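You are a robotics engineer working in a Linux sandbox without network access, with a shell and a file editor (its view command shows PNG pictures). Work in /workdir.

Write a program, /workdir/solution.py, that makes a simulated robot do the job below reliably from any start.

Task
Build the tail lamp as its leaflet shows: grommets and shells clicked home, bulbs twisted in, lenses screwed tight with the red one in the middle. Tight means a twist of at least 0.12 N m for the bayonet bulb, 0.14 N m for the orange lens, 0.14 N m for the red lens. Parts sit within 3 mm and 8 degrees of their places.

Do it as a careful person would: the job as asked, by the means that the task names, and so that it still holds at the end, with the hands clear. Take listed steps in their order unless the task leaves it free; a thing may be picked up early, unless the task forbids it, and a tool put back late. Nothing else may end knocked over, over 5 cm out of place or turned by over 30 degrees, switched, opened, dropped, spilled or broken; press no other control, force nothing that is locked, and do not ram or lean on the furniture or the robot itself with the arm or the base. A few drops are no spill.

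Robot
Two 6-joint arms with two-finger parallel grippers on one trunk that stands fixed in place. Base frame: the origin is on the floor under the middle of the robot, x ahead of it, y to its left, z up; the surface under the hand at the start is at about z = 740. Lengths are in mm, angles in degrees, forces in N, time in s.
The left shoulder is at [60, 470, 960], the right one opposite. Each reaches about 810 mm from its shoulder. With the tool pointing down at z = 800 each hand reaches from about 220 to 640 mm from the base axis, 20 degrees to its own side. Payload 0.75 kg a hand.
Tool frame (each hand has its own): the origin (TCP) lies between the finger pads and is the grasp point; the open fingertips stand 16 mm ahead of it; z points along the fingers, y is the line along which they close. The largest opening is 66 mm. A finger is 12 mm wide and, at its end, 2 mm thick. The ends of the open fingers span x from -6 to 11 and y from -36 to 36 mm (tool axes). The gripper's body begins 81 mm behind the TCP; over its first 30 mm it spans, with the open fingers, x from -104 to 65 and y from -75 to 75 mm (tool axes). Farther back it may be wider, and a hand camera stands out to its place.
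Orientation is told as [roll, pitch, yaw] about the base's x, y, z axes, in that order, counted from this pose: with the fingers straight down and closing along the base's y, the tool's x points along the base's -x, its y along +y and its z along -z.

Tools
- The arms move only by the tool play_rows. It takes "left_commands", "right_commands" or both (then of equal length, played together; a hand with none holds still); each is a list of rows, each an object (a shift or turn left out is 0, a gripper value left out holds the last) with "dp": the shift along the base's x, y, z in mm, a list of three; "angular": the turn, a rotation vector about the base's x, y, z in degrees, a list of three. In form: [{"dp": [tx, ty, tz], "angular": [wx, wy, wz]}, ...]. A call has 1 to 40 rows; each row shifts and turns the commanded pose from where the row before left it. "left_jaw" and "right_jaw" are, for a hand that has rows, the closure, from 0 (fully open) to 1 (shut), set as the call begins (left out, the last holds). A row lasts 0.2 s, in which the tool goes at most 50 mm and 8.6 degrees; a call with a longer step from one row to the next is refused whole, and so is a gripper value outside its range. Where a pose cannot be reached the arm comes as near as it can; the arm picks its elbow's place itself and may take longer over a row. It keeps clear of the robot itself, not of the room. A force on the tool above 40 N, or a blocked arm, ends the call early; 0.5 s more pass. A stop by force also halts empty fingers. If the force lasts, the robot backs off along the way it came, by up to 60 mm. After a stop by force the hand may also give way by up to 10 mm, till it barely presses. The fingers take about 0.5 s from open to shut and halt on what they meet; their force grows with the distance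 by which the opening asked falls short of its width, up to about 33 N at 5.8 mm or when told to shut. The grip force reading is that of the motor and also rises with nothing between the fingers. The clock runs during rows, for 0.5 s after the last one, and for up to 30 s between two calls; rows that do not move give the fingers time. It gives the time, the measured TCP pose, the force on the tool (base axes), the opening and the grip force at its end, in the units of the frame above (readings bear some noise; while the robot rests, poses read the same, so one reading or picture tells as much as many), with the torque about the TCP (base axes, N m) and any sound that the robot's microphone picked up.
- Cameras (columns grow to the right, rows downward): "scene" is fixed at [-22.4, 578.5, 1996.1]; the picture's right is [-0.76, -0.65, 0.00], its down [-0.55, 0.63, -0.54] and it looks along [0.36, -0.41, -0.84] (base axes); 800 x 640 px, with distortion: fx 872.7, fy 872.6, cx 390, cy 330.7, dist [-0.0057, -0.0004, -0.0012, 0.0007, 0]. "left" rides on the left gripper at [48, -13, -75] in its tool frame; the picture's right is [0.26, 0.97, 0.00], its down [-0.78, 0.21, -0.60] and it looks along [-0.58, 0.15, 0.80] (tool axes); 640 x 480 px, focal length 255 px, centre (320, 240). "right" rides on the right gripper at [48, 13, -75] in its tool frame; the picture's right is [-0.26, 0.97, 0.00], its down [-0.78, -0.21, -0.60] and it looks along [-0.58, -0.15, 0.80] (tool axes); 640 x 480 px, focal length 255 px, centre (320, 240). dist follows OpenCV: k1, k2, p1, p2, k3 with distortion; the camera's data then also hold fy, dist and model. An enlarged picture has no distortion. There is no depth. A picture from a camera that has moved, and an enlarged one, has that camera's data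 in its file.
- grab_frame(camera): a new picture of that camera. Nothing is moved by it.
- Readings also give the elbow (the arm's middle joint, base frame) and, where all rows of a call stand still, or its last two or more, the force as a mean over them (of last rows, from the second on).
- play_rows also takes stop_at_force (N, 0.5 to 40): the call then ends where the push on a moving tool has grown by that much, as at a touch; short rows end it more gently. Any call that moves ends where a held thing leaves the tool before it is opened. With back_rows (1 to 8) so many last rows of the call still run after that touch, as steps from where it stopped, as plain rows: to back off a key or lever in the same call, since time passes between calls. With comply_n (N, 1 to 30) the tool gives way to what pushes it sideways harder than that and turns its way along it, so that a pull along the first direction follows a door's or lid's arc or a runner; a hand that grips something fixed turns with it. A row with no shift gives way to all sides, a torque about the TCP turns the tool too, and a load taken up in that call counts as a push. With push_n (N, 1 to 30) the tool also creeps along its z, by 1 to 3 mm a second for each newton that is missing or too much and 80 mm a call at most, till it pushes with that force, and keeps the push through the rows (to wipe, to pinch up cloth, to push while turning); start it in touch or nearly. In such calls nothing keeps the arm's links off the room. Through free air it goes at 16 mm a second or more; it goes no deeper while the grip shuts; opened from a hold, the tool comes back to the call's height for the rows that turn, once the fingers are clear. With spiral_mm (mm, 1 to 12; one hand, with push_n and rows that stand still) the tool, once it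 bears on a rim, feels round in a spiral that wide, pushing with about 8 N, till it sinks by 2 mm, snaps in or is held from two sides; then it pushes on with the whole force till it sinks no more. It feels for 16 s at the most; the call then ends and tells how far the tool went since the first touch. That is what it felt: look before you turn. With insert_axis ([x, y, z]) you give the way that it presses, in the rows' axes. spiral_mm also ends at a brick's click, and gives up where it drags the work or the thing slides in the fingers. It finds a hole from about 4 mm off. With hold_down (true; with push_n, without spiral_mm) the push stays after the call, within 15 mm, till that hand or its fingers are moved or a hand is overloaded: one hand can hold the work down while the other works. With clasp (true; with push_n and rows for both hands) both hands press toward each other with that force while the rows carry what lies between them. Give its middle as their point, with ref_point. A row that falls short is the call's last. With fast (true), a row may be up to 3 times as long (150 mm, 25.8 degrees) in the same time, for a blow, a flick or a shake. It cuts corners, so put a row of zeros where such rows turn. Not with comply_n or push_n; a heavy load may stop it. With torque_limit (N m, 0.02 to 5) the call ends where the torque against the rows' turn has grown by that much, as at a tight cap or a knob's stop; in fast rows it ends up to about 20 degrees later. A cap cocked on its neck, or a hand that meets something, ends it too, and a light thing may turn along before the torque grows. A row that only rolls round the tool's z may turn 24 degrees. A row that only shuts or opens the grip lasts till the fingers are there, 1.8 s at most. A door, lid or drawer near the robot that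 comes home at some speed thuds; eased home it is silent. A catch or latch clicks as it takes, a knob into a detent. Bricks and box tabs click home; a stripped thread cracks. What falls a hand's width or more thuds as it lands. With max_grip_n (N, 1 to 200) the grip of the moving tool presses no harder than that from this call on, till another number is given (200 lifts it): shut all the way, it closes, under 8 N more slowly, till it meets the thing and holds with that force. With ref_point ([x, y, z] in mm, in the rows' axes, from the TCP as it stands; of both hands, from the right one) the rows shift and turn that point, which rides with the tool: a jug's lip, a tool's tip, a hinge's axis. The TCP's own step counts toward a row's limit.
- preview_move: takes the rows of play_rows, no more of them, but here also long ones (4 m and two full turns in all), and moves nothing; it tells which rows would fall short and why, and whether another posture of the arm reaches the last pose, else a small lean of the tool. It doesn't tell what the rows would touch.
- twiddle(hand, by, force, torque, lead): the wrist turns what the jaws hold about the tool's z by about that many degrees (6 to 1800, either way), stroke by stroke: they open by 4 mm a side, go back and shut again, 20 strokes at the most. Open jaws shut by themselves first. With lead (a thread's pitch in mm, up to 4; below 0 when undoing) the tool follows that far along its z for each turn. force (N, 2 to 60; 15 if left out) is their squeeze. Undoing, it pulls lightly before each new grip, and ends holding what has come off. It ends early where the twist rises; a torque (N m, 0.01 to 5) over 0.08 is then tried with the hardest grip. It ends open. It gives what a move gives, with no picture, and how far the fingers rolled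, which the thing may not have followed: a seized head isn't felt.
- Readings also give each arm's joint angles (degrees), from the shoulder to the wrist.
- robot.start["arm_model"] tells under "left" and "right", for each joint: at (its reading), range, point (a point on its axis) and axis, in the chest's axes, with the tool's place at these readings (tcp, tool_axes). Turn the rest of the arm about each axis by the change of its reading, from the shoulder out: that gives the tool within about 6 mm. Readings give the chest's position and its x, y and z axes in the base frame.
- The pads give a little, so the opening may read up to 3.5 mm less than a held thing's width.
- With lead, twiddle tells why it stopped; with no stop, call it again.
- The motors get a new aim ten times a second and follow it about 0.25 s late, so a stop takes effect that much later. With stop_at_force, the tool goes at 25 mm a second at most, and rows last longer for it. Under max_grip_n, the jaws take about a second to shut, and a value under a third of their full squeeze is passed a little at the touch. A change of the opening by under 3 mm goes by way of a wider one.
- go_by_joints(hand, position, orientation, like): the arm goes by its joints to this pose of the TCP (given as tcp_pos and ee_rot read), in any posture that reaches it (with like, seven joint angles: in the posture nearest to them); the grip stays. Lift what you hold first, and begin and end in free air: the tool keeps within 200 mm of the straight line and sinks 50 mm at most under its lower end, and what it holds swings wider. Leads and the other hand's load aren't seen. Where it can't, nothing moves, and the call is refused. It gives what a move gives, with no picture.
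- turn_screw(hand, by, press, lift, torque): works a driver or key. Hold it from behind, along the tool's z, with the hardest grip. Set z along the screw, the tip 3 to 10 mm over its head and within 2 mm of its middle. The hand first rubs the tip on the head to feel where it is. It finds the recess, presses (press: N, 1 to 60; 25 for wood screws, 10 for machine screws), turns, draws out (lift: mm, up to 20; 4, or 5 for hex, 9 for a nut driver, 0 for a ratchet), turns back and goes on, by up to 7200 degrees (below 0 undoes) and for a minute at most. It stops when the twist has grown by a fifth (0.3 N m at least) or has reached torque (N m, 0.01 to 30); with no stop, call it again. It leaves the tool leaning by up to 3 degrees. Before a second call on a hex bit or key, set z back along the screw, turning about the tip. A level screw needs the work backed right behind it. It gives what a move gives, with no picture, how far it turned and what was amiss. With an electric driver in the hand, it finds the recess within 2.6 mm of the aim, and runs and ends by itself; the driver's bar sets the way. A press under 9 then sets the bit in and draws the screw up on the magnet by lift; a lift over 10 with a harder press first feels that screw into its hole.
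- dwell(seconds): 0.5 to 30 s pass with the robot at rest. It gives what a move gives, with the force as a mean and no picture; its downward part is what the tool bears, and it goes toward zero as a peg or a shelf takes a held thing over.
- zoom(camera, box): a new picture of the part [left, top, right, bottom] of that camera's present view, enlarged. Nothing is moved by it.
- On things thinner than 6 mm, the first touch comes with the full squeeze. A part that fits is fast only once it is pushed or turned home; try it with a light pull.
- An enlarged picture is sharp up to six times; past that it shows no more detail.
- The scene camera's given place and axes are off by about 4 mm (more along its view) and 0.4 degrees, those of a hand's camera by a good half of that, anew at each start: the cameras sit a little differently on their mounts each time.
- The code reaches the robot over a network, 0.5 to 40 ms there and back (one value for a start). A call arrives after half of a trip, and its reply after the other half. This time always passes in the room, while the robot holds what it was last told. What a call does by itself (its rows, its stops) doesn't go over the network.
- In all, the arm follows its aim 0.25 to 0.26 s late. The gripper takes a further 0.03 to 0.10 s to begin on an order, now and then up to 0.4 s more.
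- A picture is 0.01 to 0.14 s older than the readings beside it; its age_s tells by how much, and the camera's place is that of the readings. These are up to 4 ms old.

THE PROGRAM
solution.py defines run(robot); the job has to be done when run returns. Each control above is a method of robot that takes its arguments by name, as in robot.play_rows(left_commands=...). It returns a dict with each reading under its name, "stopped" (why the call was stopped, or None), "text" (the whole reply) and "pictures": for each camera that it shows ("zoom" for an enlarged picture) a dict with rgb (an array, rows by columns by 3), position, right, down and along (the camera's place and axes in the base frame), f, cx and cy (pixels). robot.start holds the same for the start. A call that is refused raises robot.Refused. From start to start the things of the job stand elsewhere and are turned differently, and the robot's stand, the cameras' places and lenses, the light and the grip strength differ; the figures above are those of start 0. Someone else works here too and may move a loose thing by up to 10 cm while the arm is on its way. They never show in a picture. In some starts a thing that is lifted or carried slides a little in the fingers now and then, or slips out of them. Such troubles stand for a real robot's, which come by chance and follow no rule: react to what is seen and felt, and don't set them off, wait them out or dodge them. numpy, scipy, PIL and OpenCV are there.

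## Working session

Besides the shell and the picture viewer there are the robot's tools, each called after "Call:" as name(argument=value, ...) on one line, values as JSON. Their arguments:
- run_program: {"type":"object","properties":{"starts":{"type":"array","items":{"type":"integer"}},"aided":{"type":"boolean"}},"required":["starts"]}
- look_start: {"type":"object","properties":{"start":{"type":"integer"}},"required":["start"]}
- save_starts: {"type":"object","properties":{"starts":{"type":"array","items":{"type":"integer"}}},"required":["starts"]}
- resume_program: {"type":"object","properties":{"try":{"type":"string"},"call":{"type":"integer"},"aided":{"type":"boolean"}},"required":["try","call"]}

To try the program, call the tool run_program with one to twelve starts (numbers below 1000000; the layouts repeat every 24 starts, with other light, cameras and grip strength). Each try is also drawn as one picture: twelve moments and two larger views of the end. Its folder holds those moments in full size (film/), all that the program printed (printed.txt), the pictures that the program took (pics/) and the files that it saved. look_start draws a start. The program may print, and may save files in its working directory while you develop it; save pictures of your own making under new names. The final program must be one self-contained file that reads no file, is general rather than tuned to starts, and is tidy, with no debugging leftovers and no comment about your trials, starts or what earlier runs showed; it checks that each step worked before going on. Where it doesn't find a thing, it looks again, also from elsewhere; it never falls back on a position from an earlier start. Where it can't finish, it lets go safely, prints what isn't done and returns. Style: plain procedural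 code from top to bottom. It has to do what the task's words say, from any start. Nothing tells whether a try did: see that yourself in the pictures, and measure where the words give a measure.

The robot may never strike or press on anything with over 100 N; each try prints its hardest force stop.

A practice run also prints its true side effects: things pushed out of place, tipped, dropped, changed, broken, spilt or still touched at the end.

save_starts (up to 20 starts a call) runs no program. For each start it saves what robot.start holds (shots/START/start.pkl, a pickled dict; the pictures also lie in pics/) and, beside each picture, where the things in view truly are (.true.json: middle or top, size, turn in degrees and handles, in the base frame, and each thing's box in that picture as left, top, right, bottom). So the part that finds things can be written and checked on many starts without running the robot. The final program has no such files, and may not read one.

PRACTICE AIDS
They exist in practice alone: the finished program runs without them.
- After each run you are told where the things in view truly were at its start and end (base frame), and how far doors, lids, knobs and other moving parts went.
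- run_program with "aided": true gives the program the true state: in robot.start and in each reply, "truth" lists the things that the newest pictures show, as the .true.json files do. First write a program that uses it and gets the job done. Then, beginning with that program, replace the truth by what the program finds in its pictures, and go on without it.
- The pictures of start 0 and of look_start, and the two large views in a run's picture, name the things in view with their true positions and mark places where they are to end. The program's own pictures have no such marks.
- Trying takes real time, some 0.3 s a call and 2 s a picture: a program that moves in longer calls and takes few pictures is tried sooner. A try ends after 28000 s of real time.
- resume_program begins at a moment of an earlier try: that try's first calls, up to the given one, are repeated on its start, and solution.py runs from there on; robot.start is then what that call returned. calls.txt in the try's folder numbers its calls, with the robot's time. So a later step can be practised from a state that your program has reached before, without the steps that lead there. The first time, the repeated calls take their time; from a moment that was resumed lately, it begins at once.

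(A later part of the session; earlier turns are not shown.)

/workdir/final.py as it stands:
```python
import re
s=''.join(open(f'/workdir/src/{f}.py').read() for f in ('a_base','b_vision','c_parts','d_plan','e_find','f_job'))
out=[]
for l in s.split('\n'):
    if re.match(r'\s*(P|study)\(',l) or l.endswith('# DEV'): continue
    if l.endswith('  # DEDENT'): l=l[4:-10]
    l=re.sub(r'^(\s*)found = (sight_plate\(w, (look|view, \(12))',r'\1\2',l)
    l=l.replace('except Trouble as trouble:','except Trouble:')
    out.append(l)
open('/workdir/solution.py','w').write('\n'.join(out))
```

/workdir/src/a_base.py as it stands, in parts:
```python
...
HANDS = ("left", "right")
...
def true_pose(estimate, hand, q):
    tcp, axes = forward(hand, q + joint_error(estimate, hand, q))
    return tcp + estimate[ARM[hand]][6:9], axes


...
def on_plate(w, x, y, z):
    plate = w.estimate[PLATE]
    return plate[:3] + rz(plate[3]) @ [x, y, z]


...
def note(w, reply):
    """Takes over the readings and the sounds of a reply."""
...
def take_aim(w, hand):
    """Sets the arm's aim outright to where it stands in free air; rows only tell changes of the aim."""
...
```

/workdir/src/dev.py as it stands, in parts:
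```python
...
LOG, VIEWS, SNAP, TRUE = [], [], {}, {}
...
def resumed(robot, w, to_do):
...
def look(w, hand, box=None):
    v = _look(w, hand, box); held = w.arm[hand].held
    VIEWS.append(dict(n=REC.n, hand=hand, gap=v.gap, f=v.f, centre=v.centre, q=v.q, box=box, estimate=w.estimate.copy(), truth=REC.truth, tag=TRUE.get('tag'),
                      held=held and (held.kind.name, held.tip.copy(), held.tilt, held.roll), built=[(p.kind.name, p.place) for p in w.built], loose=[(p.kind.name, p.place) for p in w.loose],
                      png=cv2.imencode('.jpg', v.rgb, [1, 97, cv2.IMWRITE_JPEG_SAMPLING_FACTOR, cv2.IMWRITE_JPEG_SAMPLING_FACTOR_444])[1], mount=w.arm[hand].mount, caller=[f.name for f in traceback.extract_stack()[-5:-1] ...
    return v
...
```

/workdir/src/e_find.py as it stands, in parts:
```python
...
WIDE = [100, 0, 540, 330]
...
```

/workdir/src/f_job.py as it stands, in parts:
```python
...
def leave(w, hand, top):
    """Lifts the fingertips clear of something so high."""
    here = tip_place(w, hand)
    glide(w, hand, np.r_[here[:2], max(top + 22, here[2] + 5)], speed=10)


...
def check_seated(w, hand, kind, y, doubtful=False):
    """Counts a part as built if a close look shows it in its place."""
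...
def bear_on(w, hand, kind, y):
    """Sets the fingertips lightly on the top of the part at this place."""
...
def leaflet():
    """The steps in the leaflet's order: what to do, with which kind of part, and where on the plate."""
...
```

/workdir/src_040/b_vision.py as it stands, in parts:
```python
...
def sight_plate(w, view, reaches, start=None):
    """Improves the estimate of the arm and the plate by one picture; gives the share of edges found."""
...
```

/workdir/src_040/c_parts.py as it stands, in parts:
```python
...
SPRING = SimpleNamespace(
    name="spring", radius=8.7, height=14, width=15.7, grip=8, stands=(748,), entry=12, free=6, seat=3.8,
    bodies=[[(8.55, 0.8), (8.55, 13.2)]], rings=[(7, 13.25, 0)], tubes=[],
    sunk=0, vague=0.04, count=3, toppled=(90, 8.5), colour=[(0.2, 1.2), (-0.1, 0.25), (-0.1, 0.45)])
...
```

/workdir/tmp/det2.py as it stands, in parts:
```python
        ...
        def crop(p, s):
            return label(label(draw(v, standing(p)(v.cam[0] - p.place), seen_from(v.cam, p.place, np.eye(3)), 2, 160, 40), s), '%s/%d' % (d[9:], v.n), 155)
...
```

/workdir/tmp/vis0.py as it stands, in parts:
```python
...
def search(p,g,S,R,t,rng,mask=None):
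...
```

```bash
cd /workdir && grep -H "GIVEN\|TROUBLE" runs/042_*/notes.txt | grep -v "on purpose" | cut -c1-140; sed -n '/dropped on purpose at \[472/,$p' runs/042_start26/notes.txt | grep -v carried | cut -c1-150 | head -20
```

```text
runs/042_start26/notes.txt:[484 759s] TROUBLE no shell can be reached
runs/042_start26/notes.txt:[484 759s] GIVEN UP shell
runs/042_start38/notes.txt:[440 572s] TROUBLE no shell can be reached
runs/042_start38/notes.txt:[440 572s] GIVEN UP shell
[447 616s] TROUBLE dropped on purpose at [472.3 264.4 826. ]
[448 616s] LOST shell [474.3 264.3 845.6] [('holder shell', [495.0, -57.0, 786.0], 0, -61.0), ('holder shell', [399.0, 364.0, 764.0], 90, -145.0), ('h
[453 622s] over left 0 plate 0.95
[454 622s] seated? shell [-2.2 -2.1  0.2] merit 0.81 False TRUE [495.0, 25.0, 786.0] tilt 0
[467 685s] stray? shell [402.2 369.8 754.8] 300 88 score 0.37 merit 0.72 False
[470 698s] stray? shell [555.4  41.5 757.1] 180 90 score 0.42 merit 0.61 False
[475 722s] stray? shell [757.5 -23.2 754.3] 238 90 score 0.40 merit 0.54 False
[476 722s] stray? shell [707.  -33.5 756.5] 149 91 score 0.38 merit 0.57 False
[477 722s] stray? shell [700.2  35.7 756.5] 328 92 score 0.36 merit 0.58 False
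[484 759s] stray? shell [404.7 368.7 756.1] 303 88 score 0.38 merit 1.27 False
[484 759s] TROUBLE no shell can be reached
[484 759s] GIVEN UP shell
[487 782s] ==== STEP 15 click_home shell 82.0
[487 782s] ALL DONE
```

```bash
cd /workdir && cat > src/x8.py <<'EOF'
RESUME=('041_start62',5)
def patch(w):
    note(w,w.robot.start)
    for h in HANDS:
        a=w.arm[h]; axes=true_pose(w.estimate,h,a.q)[1]; a.heading=np.degrees(np.arctan2(-axes[0,1],axes[1,1])); a.tilt=np.degrees(np.arctan2(-axes[2,0],-axes[2,2]))
    take_aim(w,'left')
def job(robot):
    w,_=resumed(robot,None,leaflet()); hand='left'; kind=SPRING; y=0.0
    top = on_plate(w, 0, y, kind.seat + kind.height)
    sight_plate(w, look(w, hand, WIDE), (5, 4, 3, 2))
    check_seated(w,hand,kind,y)
    bear_on(w, hand, kind, y)
    leave(w, hand, top[2] + 8)
    check_seated(w, hand, kind, y)
EOF
./build.sh src/f_job.py src/x8.py src/dev.py; sed -n 188,195p runs/041_start62/calls.txt
```

```text
188 260.2 s play_rows
189 260.9 s play_rows
190 261.6 s play_rows
191 262.7 s play_rows
192 264.6 s play_rows
193 264.6 s zoom
194 264.7 s grab_frame
195 265.8 s play_rows
```

Call:
resume_program(try="041_start62", call=192, aided=true)

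```text
start 62: the program ran to its end; ended at 274 s after 13 calls; force stops 0; side effects: none; picture: runs/043_start62/film.png
truly, at the start (base frame, mm): coil spring middle [516.0, 344.0, 755.0], turned -75.0 degrees; brown rivet disc middle [572.0, 360.0, 759.0], turned -75.0 degrees; chrome reflector middle [533.0, -193.0, 747.0], turned -71.0 degrees; coil spring middle [532.0, 286.0, 755.0], turned -5.0 degrees; brown rivet disc middle [588.0, 302.0, 759.0], turned -50.0 degrees; chrome reflector middle [525.0, -277.0, 747.0], turned -118.0 degrees; coil spring middle [548.0, 229.0, 755.0], turned 65.0 degrees; brown rivet disc middle [604.0, 244.0, 759.0], turned -25.0 degrees; chrome reflector middle [626.0, -254.0, 747.0], turned -90.0 degrees; holder shell middle [628.0, 375.0, 767.0], turned -75.0 degrees; bayonet bulb middle [445.0, -169.0, 762.0], turned -111.0 degrees; orange lens middle [698.0, -246.0, 774.0], turned -106.0 degrees; holder shell middle [644.0, 317.0, 767.0], turned -75.0 degrees; bayonet bulb middle [429.0, -211.0, 762.0], turned -111.0 degrees; red lens middle [645.0, -94.0, 774.0], turned -120.0 degrees; holder shell middle [660.0, 259.0, 767.0], turned -75.0 degrees
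truly, at the end (base frame, mm): coil spring middle [516.0, 344.0, 755.0], turned -75.0 degrees; brown rivet disc middle [572.0, 360.0, 759.0], turned -75.0 degrees; chrome reflector middle [533.0, -193.0, 747.0], turned -71.0 degrees; coil spring middle [495.0, 24.0, 777.0], turned -29.0 degrees; brown rivet disc middle [588.0, 302.0, 759.0], turned -50.0 degrees; chrome reflector middle [525.0, -277.0, 747.0], turned -118.0 degrees; coil spring middle [495.0, -58.0, 777.0], turned 79.0 degrees; brown rivet disc middle [604.0, 244.0, 759.0], turned -25.0 degrees; chrome reflector middle [626.0, -254.0, 747.0], turned -90.0 degrees; holder shell middle [628.0, 375.0, 767.0], turned -75.0 degrees; bayonet bulb middle [446.0, -167.0, 762.0], turned -114.0 degrees; orange lens middle [698.0, -246.0, 774.0], turned -106.0 degrees; holder shell middle [644.0, 317.0, 767.0], turned -75.0 degrees; bayonet bulb middle [430.0, -210.0, 762.0], turned -116.0 degrees; red lens middle [645.0, -94.0, 774.0], turned -120.0 degrees; holder shell middle [660.0, 259.0, 767.0], turned -75.0 degrees
```

```bash
cd /workdir && cat runs/043_start62/notes.txt | cut -c1-160; grep -h "seated? " runs/033_*/notes.txt runs/042_*/notes.txt | python3 -c "
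import sys,re,numpy as np
d={}
for l in sys.stdin:
    m=re.search(r'seated\? (.*) \[(.*?)\] merit (\S+) .*?TRUE \[(.*?)\]',l)
    if m:
        o=np.array(m.group(2).split(),float); d.setdefault(m.group(1),[]).append(float(m.group(3))-np.hypot(*o[:2])/10)
for k,v in d.items(): print(k,len(v),np.round(np.sort(v)[:14],2))
"
```

```text
[165 265s] seated? spring [ 4.4 -4.   0.3] merit 1.26 False TRUE [496.0, 23.0, 779.0] tilt 18
[173 272s]   sink [0.5 0.1 4.8] 6.5 11.8
[175 274s] seated? spring [ 0.3 -0.6  0.7] merit 1.68 False TRUE [495.0, 24.0, 777.0] tilt 0
spring 58 [0.77 0.79 0.91 0.94 0.96 0.97 0.99 1.04 1.06 1.07 1.09 1.16 1.16 1.16]
rivet disc 57 [0.6  0.68 0.69 0.71 0.73 0.75 1.53 1.53 1.55 1.57 1.57 1.57 1.57 1.57]
shell 55 [0.34 0.46 0.51 0.51 0.53 0.55 1.53 1.57 1.59 1.59 1.59 1.61 1.62 1.62]
reflector 33 [1.11 1.13 1.16 1.18 1.21 1.21 1.22 1.26 1.26 1.27 1.28 1.39 1.39 1.4 ]
bulb 33 [1.16 1.18 1.18 1.18 1.19 1.19 1.19 1.19 1.21 1.22 1.23 1.24 1.24 1.24]
orange lens 24 [-0.64 -0.58 -0.52  1.7   1.77  1.78  1.8   1.8   1.81  1.85  1.85  1.86
  1.87  1.87]
red lens 11 [1.67 1.86 1.87 1.87 1.88 1.88 1.88 1.88 1.89 1.9  1.92]
grommet 1 [1.45]
```

```bash
cd /workdir && python3 final.py && python3 -c "import solution" && grep -nE '.{121,}' solution.py; grep -n "P(\|DEV\|study" solution.py | head; rm -rf src_044; cp -r src src_044; cp solution.py tmp/final_044.py; diff tmp/final_040.py solution.py | grep -c '^[<>]'
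```

```text
54
```

Call:
run_program(starts=[68,69,70,71,72,73,74,75,76,77,78,79])

```text
start 68: the program ran to its end; ended at 1504 s after 1045 calls; force stops 0; side effects: none; picture: runs/044_start68/film.png
truly, at the start (base frame, mm): coil spring middle [394.0, 407.0, 755.0], turned -118.0 degrees; brown rivet disc middle [445.0, 380.0, 759.0], turned -118.0 degrees; chrome reflector middle [524.0, -145.0, 747.0], turned -93.0 degrees; coil spring middle [366.0, 354.0, 755.0], turned -48.0 degrees; brown rivet disc middle [417.0, 327.0, 759.0], turned -93.0 degrees; chrome reflector middle [633.0, -248.0, 747.0], turned -85.0 degrees; coil spring middle [338.0, 301.0, 755.0], turned 22.0 degrees; brown rivet disc middle [390.0, 274.0, 759.0], turned -68.0 degrees; chrome reflector middle [557.0, -340.0, 747.0], turned -85.0 degrees; holder shell middle [496.0, 354.0, 767.0], turned -118.0 degrees; bayonet bulb middle [373.0, -111.0, 762.0], turned -89.0 degrees; orange lens middle [708.0, -251.0, 774.0], turned -100.0 degrees; holder shell middle [469.0, 300.0, 767.0], turned -118.0 degrees; bayonet bulb middle [374.0, -156.0, 762.0], turned -89.0 degrees; red lens middle [633.0, -162.0, 774.0], turned -68.0 degrees; holder shell middle [441.0, 247.0, 767.0], turned -118.0 degrees
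truly, at the end (base frame, mm): chrome reflector middle [494.0, -57.0, 800.0], turned -12.0 degrees; chrome reflector middle [495.0, 25.0, 800.0], turned -66.0 degrees; chrome reflector middle [495.0, 107.0, 800.0], turned -76.0 degrees; holder shell middle [495.0, 107.0, 786.0], turned -143.0 degrees; bayonet bulb middle [495.0, 107.0, 809.0], turned -158.0 degrees; orange lens middle [495.0, -57.0, 800.0], turned -90.0 degrees; holder shell middle [495.0, 25.0, 786.0], turned 180.0 degrees; bayonet bulb middle [495.0, 25.0, 809.0], turned 146.0 degrees; red lens middle [495.0, 25.0, 800.0], turned -46.0 degrees; holder shell middle [495.0, -57.0, 786.0], turned 174.0 degrees; bayonet bulb middle [495.0, -57.0, 809.0], turned -156.0 degrees; orange lens middle [495.0, 107.0, 800.0], turned -77.0 degrees; mounting grommet middle [495.0, 161.0, 768.0], turned -77.0 degrees; mounting grommet middle [495.0, -111.0, 768.0], turned -108.0 degrees; parts board middle [417.0, 327.0, 750.0], turned -117.0 degrees; bulb rest middle [378.0, -201.0, 748.0], turned -88.0 degrees
The tail lamp is built.

start 69: the program ran to its end; ended at 1441 s after 1008 calls; force stops 0; side effects: none; picture: runs/044_start69/film.png
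truly, at the start (base frame, mm): coil spring middle [401.0, 349.0, 755.0], turned -88.0 degrees; brown rivet disc middle [459.0, 351.0, 759.0], turned -88.0 degrees; chrome reflector middle [609.0, -155.0, 747.0], turned -100.0 degrees; coil spring middle [403.0, 289.0, 755.0], turned -18.0 degrees; brown rivet disc middle [460.0, 291.0, 759.0], turned -63.0 degrees; chrome reflector middle [543.0, -239.0, 747.0], turned -90.0 degrees; coil spring middle [404.0, 229.0, 755.0], turned 52.0 degrees; brown rivet disc middle [462.0, 231.0, 759.0], turned -38.0 degrees; chrome reflector middle [467.0, -376.0, 747.0], turned -63.0 degrees; holder shell middle [517.0, 353.0, 767.0], turned -88.0 degrees; bayonet bulb middle [369.0, -91.0, 762.0], turned -62.0 degrees; orange lens middle [615.0, -248.0, 774.0], turned -92.0 degrees; holder shell middle [518.0, 293.0, 767.0], turned -88.0 degrees; bayonet bulb middle [391.0, -131.0, 762.0], turned -62.0 degrees; red lens middle [613.0, -67.0, 774.0], turned -111.0 degrees; holder shell middle [520.0, 233.0, 767.0], turned -88.0 degrees
truly, at the end (base frame, mm): chrome reflector middle [495.0, -57.0, 800.0], turned -66.0 degrees; chrome reflector middle [495.0, 25.0, 800.0], turned -28.0 degrees; chrome reflector middle [495.0, 107.0, 800.0], turned -41.0 degrees; holder shell middle [495.0, 25.0, 786.0], turned -100.0 degrees; bayonet bulb middle [495.0, 107.0, 809.0], turned -115.0 degrees; orange lens middle [495.0, 107.0, 800.0], turned -8.0 degrees; holder shell middle [495.0, 107.0, 786.0], turned -108.0 degrees; bayonet bulb middle [495.0, 25.0, 809.0], turned -119.0 degrees; red lens middle [495.0, 25.0, 800.0], turned -97.0 degrees; holder shell middle [495.0, -57.0, 786.0], turned -161.0 degrees; bayonet bulb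 middle [495.0, -57.0, 809.0], turned -132.0 degrees; orange lens middle [495.0, -57.0, 800.0], turned -78.0 degrees; mounting grommet middle [495.0, 161.0, 768.0], turned -79.0 degrees; mounting grommet middle [495.0, -111.0, 768.0], turned -51.0 degrees; parts board middle [460.0, 293.0, 750.0], turned -89.0 degrees; bulb rest middle [414.0, -171.0, 748.0], turned -62.0 degrees
The tail lamp is built.

start 70: the program ran to its end; ended at 1540 s after 1055 calls; force stops 0; side effects: none; picture: runs/044_start70/film.png
truly, at the start (base frame, mm): coil spring middle [469.0, 394.0, 755.0], turned -94.0 degrees; brown rivet disc middle [527.0, 390.0, 759.0], turned -94.0 degrees; chrome reflector middle [539.0, -208.0, 747.0], turned -90.0 degrees; coil spring middle [464.0, 335.0, 755.0], turned -24.0 degrees; brown rivet disc middle [522.0, 330.0, 759.0], turned -69.0 degrees; chrome reflector middle [471.0, -213.0, 747.0], turned -110.0 degrees; coil spring middle [460.0, 275.0, 755.0], turned 46.0 degrees; brown rivet disc middle [518.0, 270.0, 759.0], turned -44.0 degrees; chrome reflector middle [553.0, -290.0, 747.0], turned -119.0 degrees; holder shell middle [585.0, 385.0, 767.0], turned -94.0 degrees; bayonet bulb middle [310.0, -82.0, 762.0], turned -65.0 degrees; orange lens middle [675.0, -258.0, 774.0], turned -70.0 degrees; holder shell middle [580.0, 326.0, 767.0], turned -94.0 degrees; bayonet bulb middle [330.0, -122.0, 762.0], turned -65.0 degrees; red lens middle [611.0, -168.0, 774.0], turned -83.0 degrees; holder shell middle [575.0, 266.0, 767.0], turned -94.0 degrees
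truly, at the end (base frame, mm): chrome reflector middle [495.0, 25.0, 800.0], turned -40.0 degrees; chrome reflector middle [495.0, -58.0, 800.0], turned -97.0 degrees; chrome reflector middle [495.0, 106.0, 800.0], turned -120.0 degrees; holder shell middle [495.0, 25.0, 786.0], turned -130.0 degrees; bayonet bulb middle [495.0, 107.0, 809.0], turned -126.0 degrees; orange lens middle [495.0, -57.0, 800.0], turned -48.0 degrees; holder shell middle [495.0, 107.0, 786.0], turned -117.0 degrees; bayonet bulb middle [495.0, 25.0, 809.0], turned -118.0 degrees; red lens middle [495.0, 25.0, 800.0], turned -72.0 degrees; holder shell middle [495.0, -57.0, 786.0], turned -161.0 degrees; bayonet bulb middle [495.0, -57.0, 809.0], turned -158.0 degrees; orange lens middle [495.0, 107.0, 800.0], turned -85.0 degrees; mounting grommet middle [495.0, -111.0, 768.0], turned -117.0 degrees; mounting grommet middle [495.0, 161.0, 768.0], turned -22.0 degrees; parts board middle [523.0, 330.0, 750.0], turned -94.0 degrees; bulb rest middle [351.0, -163.0, 748.0], turned -64.0 degrees
The tail lamp is built.

start 71: the program ran to its end; ended at 1487 s after 1031 calls; force stops 0; side effects: none; picture: runs/044_start71/film.png
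truly, at the start (base frame, mm): coil spring middle [396.0, 398.0, 755.0], turned -97.0 degrees; brown rivet disc middle [453.0, 391.0, 759.0], turned -97.0 degrees; chrome reflector middle [536.0, -174.0, 747.0], turned -121.0 degrees; coil spring middle [389.0, 339.0, 755.0], turned -27.0 degrees; brown rivet disc middle [446.0, 332.0, 759.0], turned -72.0 degrees; chrome reflector middle [486.0, -253.0, 747.0], turned -91.0 degrees; coil spring middle [381.0, 279.0, 755.0], turned 43.0 degrees; brown rivet disc middle [439.0, 272.0, 759.0], turned -47.0 degrees; chrome reflector middle [603.0, -272.0, 747.0], turned -116.0 degrees; holder shell middle [511.0, 384.0, 767.0], turned -97.0 degrees; bayonet bulb middle [347.0, -202.0, 762.0], turned -70.0 degrees; orange lens middle [731.0, -185.0, 774.0], turned -75.0 degrees; holder shell middle [504.0, 325.0, 767.0], turned -97.0 degrees; bayonet bulb middle [363.0, -244.0, 762.0], turned -70.0 degrees; red lens middle [624.0, -168.0, 774.0], turned -84.0 degrees; holder shell middle [497.0, 265.0, 767.0], turned -97.0 degrees
truly, at the end (base frame, mm): chrome reflector middle [494.0, -57.0, 800.0], turned -112.0 degrees; chrome reflector middle [495.0, 25.0, 800.0], turned -20.0 degrees; chrome reflector middle [495.0, 107.0, 800.0], turned -112.0 degrees; holder shell middle [495.0, 25.0, 786.0], turned -92.0 degrees; orange lens middle [495.0, -57.0, 800.0], turned 2.0 degrees; holder shell middle [495.0, 107.0, 786.0], turned -117.0 degrees; bayonet bulb middle [495.0, 25.0, 809.0], turned 157.0 degrees; red lens middle [495.0, 25.0, 800.0], turned -62.0 degrees; bayonet bulb middle [495.0, 107.0, 809.0], turned -145.0 degrees; orange lens middle [495.0, 107.0, 800.0], turned -38.0 degrees; mounting grommet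 middle [495.0, 161.0, 768.0], turned -5.0 degrees; bulb rest middle [384.0, -290.0, 748.0], turned -70.0 degrees; parts board middle [447.0, 331.0, 750.0], turned -97.0 degrees
The tail lamp is built.

start 72: the program ran to its end; ended at 1578 s after 1118 calls; force stops 0; side effects: none; picture: runs/044_start72/film.png
truly, at the start (base frame, mm): coil spring middle [411.0, 399.0, 755.0], turned -124.0 degrees; brown rivet disc middle [459.0, 366.0, 759.0], turned -124.0 degrees; chrome reflector middle [486.0, -195.0, 747.0], turned -57.0 degrees; coil spring middle [377.0, 349.0, 755.0], turned -54.0 degrees; brown rivet disc middle [425.0, 317.0, 759.0], turned -99.0 degrees; chrome reflector middle [562.0, -155.0, 747.0], turned -69.0 degrees; coil spring middle [344.0, 299.0, 755.0], turned 16.0 degrees; brown rivet disc middle [392.0, 267.0, 759.0], turned -74.0 degrees; chrome reflector middle [494.0, -359.0, 747.0], turned -65.0 degrees; holder shell middle [507.0, 334.0, 767.0], turned -124.0 degrees; bayonet bulb middle [387.0, -97.0, 762.0], turned -99.0 degrees; orange lens middle [642.0, -261.0, 774.0], turned -95.0 degrees; holder shell middle [474.0, 284.0, 767.0], turned -124.0 degrees; bayonet bulb middle [379.0, -141.0, 762.0], turned -99.0 degrees; red lens middle [649.0, -136.0, 774.0], turned -88.0 degrees; holder shell middle [440.0, 234.0, 767.0], turned -124.0 degrees
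truly, at the end (base frame, mm): chrome reflector middle [495.0, -58.0, 800.0], turned -45.0 degrees; chrome reflector middle [495.0, 25.0, 800.0], turned -58.0 degrees; chrome reflector middle [495.0, 107.0, 800.0], turned -55.0 degrees; holder shell middle [495.0, -57.0, 786.0], turned -120.0 degrees; bayonet bulb middle [495.0, 107.0, 809.0], turned -165.0 degrees; orange lens middle [495.0, 107.0, 800.0], turned -77.0 degrees; holder shell middle [495.0, 107.0, 786.0], turned -144.0 degrees; bayonet bulb middle [495.0, 25.0, 809.0], turned -165.0 degrees; red lens middle [495.0, 25.0, 800.0], turned -82.0 degrees; holder shell middle [495.0, 25.0, 786.0], turned -139.0 degrees; bayonet bulb middle [495.0, -57.0, 809.0], turned 176.0 degrees; orange lens middle [495.0, -57.0, 800.0], turned -12.0 degrees; mounting grommet middle [495.0, 161.0, 768.0], turned -78.0 degrees; mounting grommet middle [495.0, -111.0, 768.0], turned -102.0 degrees; parts board middle [428.0, 317.0, 750.0], turned -124.0 degrees; bulb rest middle [373.0, -187.0, 748.0], turned -99.0 degrees
The tail lamp is built.

start 73: the program ran to its end; ended at 1495 s after 1030 calls; force stops 0; side effects: none; picture: runs/044_start73/film.png
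truly, at the start (base frame, mm): coil spring middle [338.0, 288.0, 755.0], turned -57.0 degrees; brown rivet disc middle [386.0, 320.0, 759.0], turned -57.0 degrees; chrome reflector middle [546.0, -145.0, 747.0], turned -91.0 degrees; coil spring middle [370.0, 238.0, 755.0], turned 13.0 degrees; brown rivet disc middle [419.0, 269.0, 759.0], turned -32.0 degrees; chrome reflector middle [520.0, -267.0, 747.0], turned -75.0 degrees; coil spring middle [403.0, 188.0, 755.0], turned 83.0 degrees; brown rivet disc middle [452.0, 219.0, 759.0], turned -7.0 degrees; chrome reflector middle [503.0, -381.0, 747.0], turned -59.0 degrees; holder shell middle [435.0, 351.0, 767.0], turned -57.0 degrees; bayonet bulb middle [420.0, -227.0, 762.0], turned -88.0 degrees; orange lens middle [732.0, -186.0, 774.0], turned -85.0 degrees; holder shell middle [468.0, 301.0, 767.0], turned -57.0 degrees; bayonet bulb middle [422.0, -272.0, 762.0], turned -88.0 degrees; red lens middle [618.0, -197.0, 774.0], turned -97.0 degrees; holder shell middle [500.0, 251.0, 767.0], turned -57.0 degrees
truly, at the end (base frame, mm): chrome reflector middle [495.0, -57.0, 800.0], turned -52.0 degrees; chrome reflector middle [495.0, 25.0, 800.0], turned -90.0 degrees; chrome reflector middle [495.0, 107.0, 800.0], turned -57.0 degrees; bayonet bulb middle [495.0, 25.0, 809.0], turned 169.0 degrees; orange lens middle [495.0, -57.0, 800.0], turned -21.0 degrees; holder shell middle [495.0, 107.0, 786.0], turned -74.0 degrees; bayonet bulb middle [495.0, -57.0, 809.0], turned -140.0 degrees; red lens middle [495.0, 25.0, 800.0], turned -69.0 degrees; holder shell middle [495.0, 25.0, 786.0], turned -76.0 degrees; bayonet bulb middle [495.0, 107.0, 809.0], turned 177.0 degrees; orange lens middle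 [495.0, 107.0, 800.0], turned -6.0 degrees; mounting grommet middle [495.0, 161.0, 768.0], turned -68.0 degrees; mounting grommet middle [495.0, -111.0, 768.0], turned -56.0 degrees; bulb rest middle [432.0, -316.0, 748.0], turned -89.0 degrees; parts board middle [420.0, 270.0, 750.0], turned -57.0 degrees
The tail lamp is built.

start 74: the program ran to its end; ended at 1471 s after 995 calls; force stops 0; side effects: none; picture: runs/044_start74/film.png
truly, at the start (base frame, mm): coil spring middle [383.0, 350.0, 755.0], turned -71.0 degrees; brown rivet disc middle [437.0, 369.0, 759.0], turned -71.0 degrees; chrome reflector middle [573.0, -140.0, 747.0], turned -94.0 degrees; coil spring middle [402.0, 293.0, 755.0], turned -1.0 degrees; brown rivet disc middle [457.0, 312.0, 759.0], turned -46.0 degrees; chrome reflector middle [535.0, -244.0, 747.0], turned -113.0 degrees; coil spring middle [422.0, 236.0, 755.0], turned 69.0 degrees; brown rivet disc middle [477.0, 255.0, 759.0], turned -21.0 degrees; chrome reflector middle [576.0, -381.0, 747.0], turned -68.0 degrees; holder shell middle [492.0, 388.0, 767.0], turned -71.0 degrees; bayonet bulb middle [404.0, -193.0, 762.0], turned -81.0 degrees; orange lens middle [697.0, -257.0, 774.0], turned -111.0 degrees; holder shell middle [512.0, 331.0, 767.0], turned -71.0 degrees; bayonet bulb middle [411.0, -237.0, 762.0], turned -81.0 degrees; red lens middle [669.0, -156.0, 774.0], turned -103.0 degrees; holder shell middle [532.0, 274.0, 767.0], turned -71.0 degrees
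truly, at the end (base frame, mm): chrome reflector middle [495.0, 25.0, 800.0], turned -67.0 degrees; chrome reflector middle [495.0, -57.0, 800.0], turned -94.0 degrees; chrome reflector middle [495.0, 107.0, 800.0], turned -63.0 degrees; holder shell middle [495.0, 107.0, 786.0], turned -100.0 degrees; bayonet bulb middle [495.0, -57.0, 809.0], turned -150.0 degrees; orange lens middle [495.0, -57.0, 800.0], turned -92.0 degrees; holder shell middle [495.0, 25.0, 786.0], turned -80.0 degrees; bayonet bulb middle [495.0, 25.0, 809.0], turned 173.0 degrees; red lens middle [495.0, 25.0, 800.0], turned -76.0 degrees; holder shell middle [495.0, -57.0, 786.0], turned -59.0 degrees; bayonet bulb middle [495.0, 107.0, 809.0], turned -155.0 degrees; orange lens middle [495.0, 107.0, 800.0], turned -38.0 degrees; mounting grommet middle [495.0, 161.0, 768.0], turned -124.0 degrees; mounting grommet middle [495.0, -111.0, 768.0], turned -106.0 degrees; bulb rest middle [420.0, -285.0, 748.0], turned -82.0 degrees; parts board middle [458.0, 313.0, 750.0], turned -71.0 degrees
The tail lamp is built.

start 75: the program ran to its end; ended at 1471 s after 1017 calls; force stops 0; side effects: none; picture: runs/044_start75/film.png
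truly, at the start (base frame, mm): coil spring middle [471.0, 412.0, 755.0], turned -119.0 degrees; brown rivet disc middle [522.0, 384.0, 759.0], turned -119.0 degrees; chrome reflector middle [554.0, -180.0, 747.0], turned -92.0 degrees; coil spring middle [442.0, 359.0, 755.0], turned -49.0 degrees; brown rivet disc middle [493.0, 331.0, 759.0], turned -94.0 degrees; chrome reflector middle [482.0, -231.0, 747.0], turned -93.0 degrees; coil spring middle [413.0, 306.0, 755.0], turned 21.0 degrees; brown rivet disc middle [464.0, 279.0, 759.0], turned -69.0 degrees; chrome reflector middle [442.0, -388.0, 747.0], turned -95.0 degrees; holder shell middle [572.0, 356.0, 767.0], turned -119.0 degrees; bayonet bulb middle [384.0, -98.0, 762.0], turned -79.0 degrees; orange lens middle [621.0, -256.0, 774.0], turned -71.0 degrees; holder shell middle [544.0, 303.0, 767.0], turned -119.0 degrees; bayonet bulb middle [393.0, -142.0, 762.0], turned -79.0 degrees; red lens middle [628.0, -151.0, 774.0], turned -86.0 degrees; holder shell middle [515.0, 251.0, 767.0], turned -119.0 degrees
truly, at the end (base frame, mm): chrome reflector middle [495.0, 25.0, 800.0], turned -89.0 degrees; chrome reflector middle [495.0, -57.0, 800.0], turned -80.0 degrees; chrome reflector middle [495.0, 107.0, 800.0], turned -74.0 degrees; holder shell middle [495.0, -57.0, 786.0], turned -119.0 degrees; bayonet bulb middle [495.0, 107.0, 809.0], turned -134.0 degrees; orange lens middle [495.0, -57.0, 800.0], turned -44.0 degrees; holder shell middle [495.0, 25.0, 786.0], turned -136.0 degrees; bayonet bulb middle [495.0, 25.0, 809.0], turned -163.0 degrees; red lens middle [495.0, 25.0, 800.0], turned -62.0 degrees; holder shell middle [495.0, 107.0, 786.0], turned -134.0 degrees; bayonet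 bulb middle [495.0, -57.0, 809.0], turned -146.0 degrees; orange lens middle [495.0, 107.0, 800.0], turned -86.0 degrees; mounting grommet middle [495.0, 161.0, 768.0], turned -75.0 degrees; mounting grommet middle [495.0, -111.0, 768.0], turned -107.0 degrees; parts board middle [492.0, 333.0, 750.0], turned -119.0 degrees; bulb rest middle [401.0, -178.0, 748.0], turned -78.0 degrees
The tail lamp is built.

start 76: the program ran to its end; ended at 1432 s after 1012 calls; force stops 0; side effects: none; picture: runs/044_start76/film.png
truly, at the start (base frame, mm): coil spring middle [454.0, 343.0, 755.0], turned -98.0 degrees; brown rivet disc middle [511.0, 334.0, 759.0], turned -98.0 degrees; chrome reflector middle [604.0, -199.0, 747.0], turned -108.0 degrees; coil spring middle [446.0, 283.0, 755.0], turned -28.0 degrees; brown rivet disc middle [503.0, 275.0, 759.0], turned -73.0 degrees; chrome reflector middle [518.0, -198.0, 747.0], turned -81.0 degrees; coil spring middle [437.0, 224.0, 755.0], turned 42.0 degrees; brown rivet disc middle [495.0, 216.0, 759.0], turned -48.0 degrees; chrome reflector middle [548.0, -381.0, 747.0], turned -77.0 degrees; holder shell middle [569.0, 326.0, 767.0], turned -98.0 degrees; bayonet bulb middle [427.0, -163.0, 762.0], turned -90.0 degrees; orange lens middle [719.0, -231.0, 774.0], turned -68.0 degrees; holder shell middle [560.0, 267.0, 767.0], turned -98.0 degrees; bayonet bulb middle [427.0, -208.0, 762.0], turned -90.0 degrees; red lens middle [651.0, -103.0, 774.0], turned -120.0 degrees; holder shell middle [552.0, 207.0, 767.0], turned -98.0 degrees
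truly, at the end (base frame, mm): chrome reflector middle [495.0, 25.0, 800.0], turned -86.0 degrees; chrome reflector middle [495.0, -56.0, 800.0], turned -68.0 degrees; chrome reflector middle [495.0, 107.0, 800.0], turned -73.0 degrees; holder shell middle [495.0, 25.0, 786.0], turned -107.0 degrees; bayonet bulb middle [495.0, 25.0, 809.0], turned 166.0 degrees; orange lens middle [495.0, 107.0, 800.0], turned -8.0 degrees; holder shell middle [495.0, 107.0, 786.0], turned -115.0 degrees; red lens middle [495.0, 25.0, 800.0], turned -94.0 degrees; holder shell middle [495.0, -57.0, 786.0], turned -159.0 degrees; bayonet bulb middle [495.0, 107.0, 809.0], turned -178.0 degrees; orange lens middle [495.0, -57.0, 800.0], turned -63.0 degrees; mounting grommet middle [495.0, -111.0, 768.0], turned -115.0 degrees; mounting grommet middle [495.0, 161.0, 768.0], turned -29.0 degrees; bulb rest middle [426.0, -252.0, 748.0], turned -90.0 degrees; parts board middle [503.0, 275.0, 750.0], turned -98.0 degrees
The tail lamp is built.

start 77: the program ran to its end; ended at 1409 s after 980 calls; force stops 0; side effects: none; picture: runs/044_start77/film.png
truly, at the start (base frame, mm): coil spring middle [403.0, 346.0, 755.0], turned -65.0 degrees; brown rivet disc middle [455.0, 370.0, 759.0], turned -65.0 degrees; chrome reflector middle [603.0, -144.0, 747.0], turned -93.0 degrees; coil spring middle [428.0, 292.0, 755.0], turned 5.0 degrees; brown rivet disc middle [480.0, 316.0, 759.0], turned -40.0 degrees; chrome reflector middle [581.0, -277.0, 747.0], turned -109.0 degrees; coil spring middle [453.0, 237.0, 755.0], turned 75.0 degrees; brown rivet disc middle [505.0, 261.0, 759.0], turned -15.0 degrees; chrome reflector middle [493.0, -313.0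, 747.0], turned -55.0 degrees; holder shell middle [508.0, 394.0, 767.0], turned -65.0 degrees; bayonet bulb middle [393.0, -62.0, 762.0], turned -73.0 degrees; orange lens middle [682.0, -261.0, 774.0], turned -82.0 degrees; holder shell middle [533.0, 340.0, 767.0], turned -65.0 degrees; bayonet bulb middle [407.0, -105.0, 762.0], turned -73.0 degrees; red lens middle [683.0, -145.0, 774.0], turned -108.0 degrees; holder shell middle [558.0, 285.0, 767.0], turned -65.0 degrees
truly, at the end (base frame, mm): chrome reflector middle [495.0, 25.0, 800.0], turned -75.0 degrees; chrome reflector middle [495.0, 106.0, 800.0], turned -35.0 degrees; chrome reflector middle [494.0, -57.0, 800.0], turned -30.0 degrees; holder shell middle [495.0, 107.0, 786.0], turned -95.0 degrees; bayonet bulb middle [495.0, 107.0, 809.0], turned -127.0 degrees; orange lens middle [495.0, 107.0, 800.0], turned -4.0 degrees; holder shell middle [495.0, 25.0, 786.0], turned -75.0 degrees; bayonet bulb middle [495.0, 25.0, 809.0], turned -141.0 degrees; red lens middle [495.0, 25.0, 800.0], turned -77.0 degrees; holder shell middle [495.0, -57.0, 786.0], turned -56.0 degrees; bayonet bulb middle [495.0, -57.0, 809.0], turned -162.0 degrees; orange lens middle [495.0, -57.0, 800.0], turned -61.0 degrees; mounting grommet middle [495.0, 161.0, 768.0], turned -70.0 degrees; mounting grommet middle [495.0, -111.0, 768.0], turned -104.0 degrees; parts board middle [481.0, 316.0, 750.0], turned -66.0 degrees; bulb rest middle [424.0, -150.0, 748.0], turned -73.0 degrees
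The tail lamp is built.

start 78: the program ran to its end; ended at 1442 s after 1020 calls; force stops 0; side effects: none; picture: runs/044_start78/film.png
truly, at the start (base frame, mm): coil spring middle [451.0, 369.0, 755.0], turned -114.0 degrees; brown rivet disc middle [504.0, 345.0, 759.0], turned -114.0 degrees; chrome reflector middle [536.0, -145.0, 747.0], turned -88.0 degrees; coil spring middle [427.0, 314.0, 755.0], turned -44.0 degrees; brown rivet disc middle [479.0, 290.0, 759.0], turned -89.0 degrees; chrome reflector middle [551.0, -286.0, 747.0], turned -86.0 degrees; coil spring middle [402.0, 260.0, 755.0], turned 26.0 degrees; brown rivet disc middle [455.0, 236.0, 759.0], turned -64.0 degrees; chrome reflector middle [544.0, -382.0, 747.0], turned -91.0 degrees; holder shell middle [557.0, 321.0, 767.0], turned -114.0 degrees; bayonet bulb middle [473.0, -145.0, 762.0], turned -109.0 degrees; orange lens middle [719.0, -223.0, 774.0], turned -80.0 degrees; holder shell middle [532.0, 267.0, 767.0], turned -114.0 degrees; bayonet bulb middle [458.0, -187.0, 762.0], turned -109.0 degrees; red lens middle [616.0, -167.0, 774.0], turned -74.0 degrees; holder shell middle [507.0, 212.0, 767.0], turned -114.0 degrees
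truly, at the end (base frame, mm): chrome reflector middle [495.0, -57.0, 800.0], turned -29.0 degrees; chrome reflector middle [495.0, 107.0, 800.0], turned -93.0 degrees; chrome reflector middle [495.0, 26.0, 800.0], turned -16.0 degrees; holder shell middle [495.0, -57.0, 786.0], turned -108.0 degrees; bayonet bulb middle [495.0, 25.0, 809.0], turned 138.0 degrees; orange lens middle [495.0, -57.0, 800.0], turned -36.0 degrees; holder shell middle [495.0, 107.0, 786.0], turned -131.0 degrees; red lens middle [495.0, 25.0, 800.0], turned -51.0 degrees; holder shell middle [495.0, 25.0, 786.0], turned -142.0 degrees; bayonet bulb middle [495.0, 107.0, 809.0], turned 161.0 degrees; orange lens middle [495.0, 107.0, 800.0], turned -35.0 degrees; mounting grommet middle [495.0, 161.0, 768.0], turned -102.0 degrees; mounting grommet middle [495.0, -111.0, 768.0], turned -103.0 degrees; parts board middle [480.0, 291.0, 750.0], turned -115.0 degrees; bulb rest middle [446.0, -229.0, 748.0], turned -110.0 degrees
The tail lamp is built.

start 79: the program ran to its end; ended at 1519 s after 1055 calls; force stops 0; side effects: none; picture: runs/044_start79/film.png
truly, at the start (base frame, mm): coil spring middle [436.0, 408.0, 755.0], turned -91.0 degrees; brown rivet disc middle [494.0, 406.0, 759.0], turned -91.0 degrees; chrome reflector middle [546.0, -206.0, 747.0], turned -94.0 degrees; coil spring middle [434.0, 348.0, 755.0], turned -21.0 degrees; brown rivet disc middle [492.0, 346.0, 759.0], turned -66.0 degrees; chrome reflector middle [538.0, -288.0, 747.0], turned -97.0 degrees; coil spring middle [433.0, 288.0, 755.0], turned 49.0 degrees; brown rivet disc middle [491.0, 286.0, 759.0], turned -41.0 degrees; chrome reflector middle [469.0, -383.0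, 747.0], turned -110.0 degrees; holder shell middle [552.0, 405.0, 767.0], turned -91.0 degrees; bayonet bulb middle [340.0, -158.0, 762.0], turned -53.0 degrees; orange lens middle [653.0, -247.0, 774.0], turned -125.0 degrees; holder shell middle [550.0, 345.0, 767.0], turned -91.0 degrees; bayonet bulb middle [367.0, -194.0, 762.0], turned -53.0 degrees; red lens middle [633.0, -130.0, 774.0], turned -70.0 degrees; holder shell middle [549.0, 285.0, 767.0], turned -91.0 degrees
truly, at the end (base frame, mm): chrome reflector middle [494.0, 25.0, 800.0], turned -44.0 degrees; chrome reflector middle [494.0, -57.0, 800.0], turned -74.0 degrees; chrome reflector middle [496.0, 107.0, 800.0], turned -97.0 degrees; holder shell middle [495.0, 25.0, 786.0], turned -129.0 degrees; bayonet bulb middle [495.0, 107.0, 809.0], turned -119.0 degrees; orange lens middle [495.0, 107.0, 800.0], turned -89.0 degrees; holder shell middle [495.0, 107.0, 786.0], turned -116.0 degrees; bayonet bulb middle [495.0, 25.0, 809.0], turned -69.0 degrees; red lens middle [495.0, 25.0, 800.0], turned -45.0 degrees; holder shell middle [495.0, -57.0, 786.0], turned -159.0 degrees; bayonet bulb middle [495.0, -57.0, 809.0], turned -119.0 degrees; orange lens middle [495.0, -57.0, 800.0], turned -81.0 degrees; mounting grommet middle [495.0, 161.0, 768.0], turned -14.0 degrees; mounting grommet middle [495.0, -111.0, 768.0], turned 3.0 degrees; parts board middle [494.0, 346.0, 750.0], turned -91.0 degrees; bulb rest middle [393.0, -227.0, 748.0], turned -54.0 degrees
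The tail lamp is built.
```

```bash
cd /workdir && cmp solution.py tmp/final_044.py && echo same && ls runs/044_start71/film | tail -4 && for s in $(seq 68 79); do echo -n "$s: joints calls at "; grep go_by_joints runs/044_start$s/calls.txt | awk '{printf "%s ", $1}'; echo " wide pictures $(grep -c grab_frame runs/044_start$s/calls.txt) zooms $(grep -c zoom runs/044_start$s/calls.txt) | $(cat runs/044_start$s/printed.txt | tr '\n' ' ')"; done; python3 - <<'EOF'
from PIL import Image, ImageDraw
import glob
W=Image.new('RGB',(4*480,3*400))
for i,s in enumerate(range(68,80)):
    f=sorted(glob.glob(f'/workdir/runs/044_start{s}/film/*'))[-1]
    im=Image.open(f).convert('RGB'); w,h=im.size
    im=im.crop((int(w*.22),int(h*.22),int(w*.82),int(h*.845))).resize((480,400),Image.LANCZOS)
    ImageDraw.Draw(im).text((5,5),f'{s} {f.split("/")[-1]}',fill=(255,255,0)); W.paste(im,((i%4)*480,(i//4)*400))
W.save('/workdir/tmp/end044.png')
EOF
```

```text
same
08_904s.png
09_1062s.png
10_1308s.png
11_1487s.png
68: joints calls at 1 2  wide pictures 32 zooms 118 | The tail lamp is built. 
69: joints calls at 1 2  wide pictures 31 zooms 116 | The tail lamp is built. 
70: joints calls at 1 2  wide pictures 31 zooms 116 | The tail lamp is built. 
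71: joints calls at 1 2  wide pictures 32 zooms 123 | The tail lamp is built. 
72: joints calls at 1 2  wide pictures 33 zooms 120 | The tail lamp is built. 
73: joints calls at 1 2  wide pictures 31 zooms 112 | The tail lamp is built. 
74: joints calls at 1 2  wide pictures 32 zooms 115 | The tail lamp is built. 
75: joints calls at 1 2  wide pictures 31 zooms 115 | The tail lamp is built. 
76: joints calls at 1 2  wide pictures 31 zooms 115 | The tail lamp is built. 
77: joints calls at 1 2  wide pictures 31 zooms 115 | The tail lamp is built. 
78: joints calls at 1 2  wide pictures 31 zooms 112 | The tail lamp is built. 
79: joints calls at 1 2  wide pictures 31 zooms 114 | The tail lamp is built. 
```

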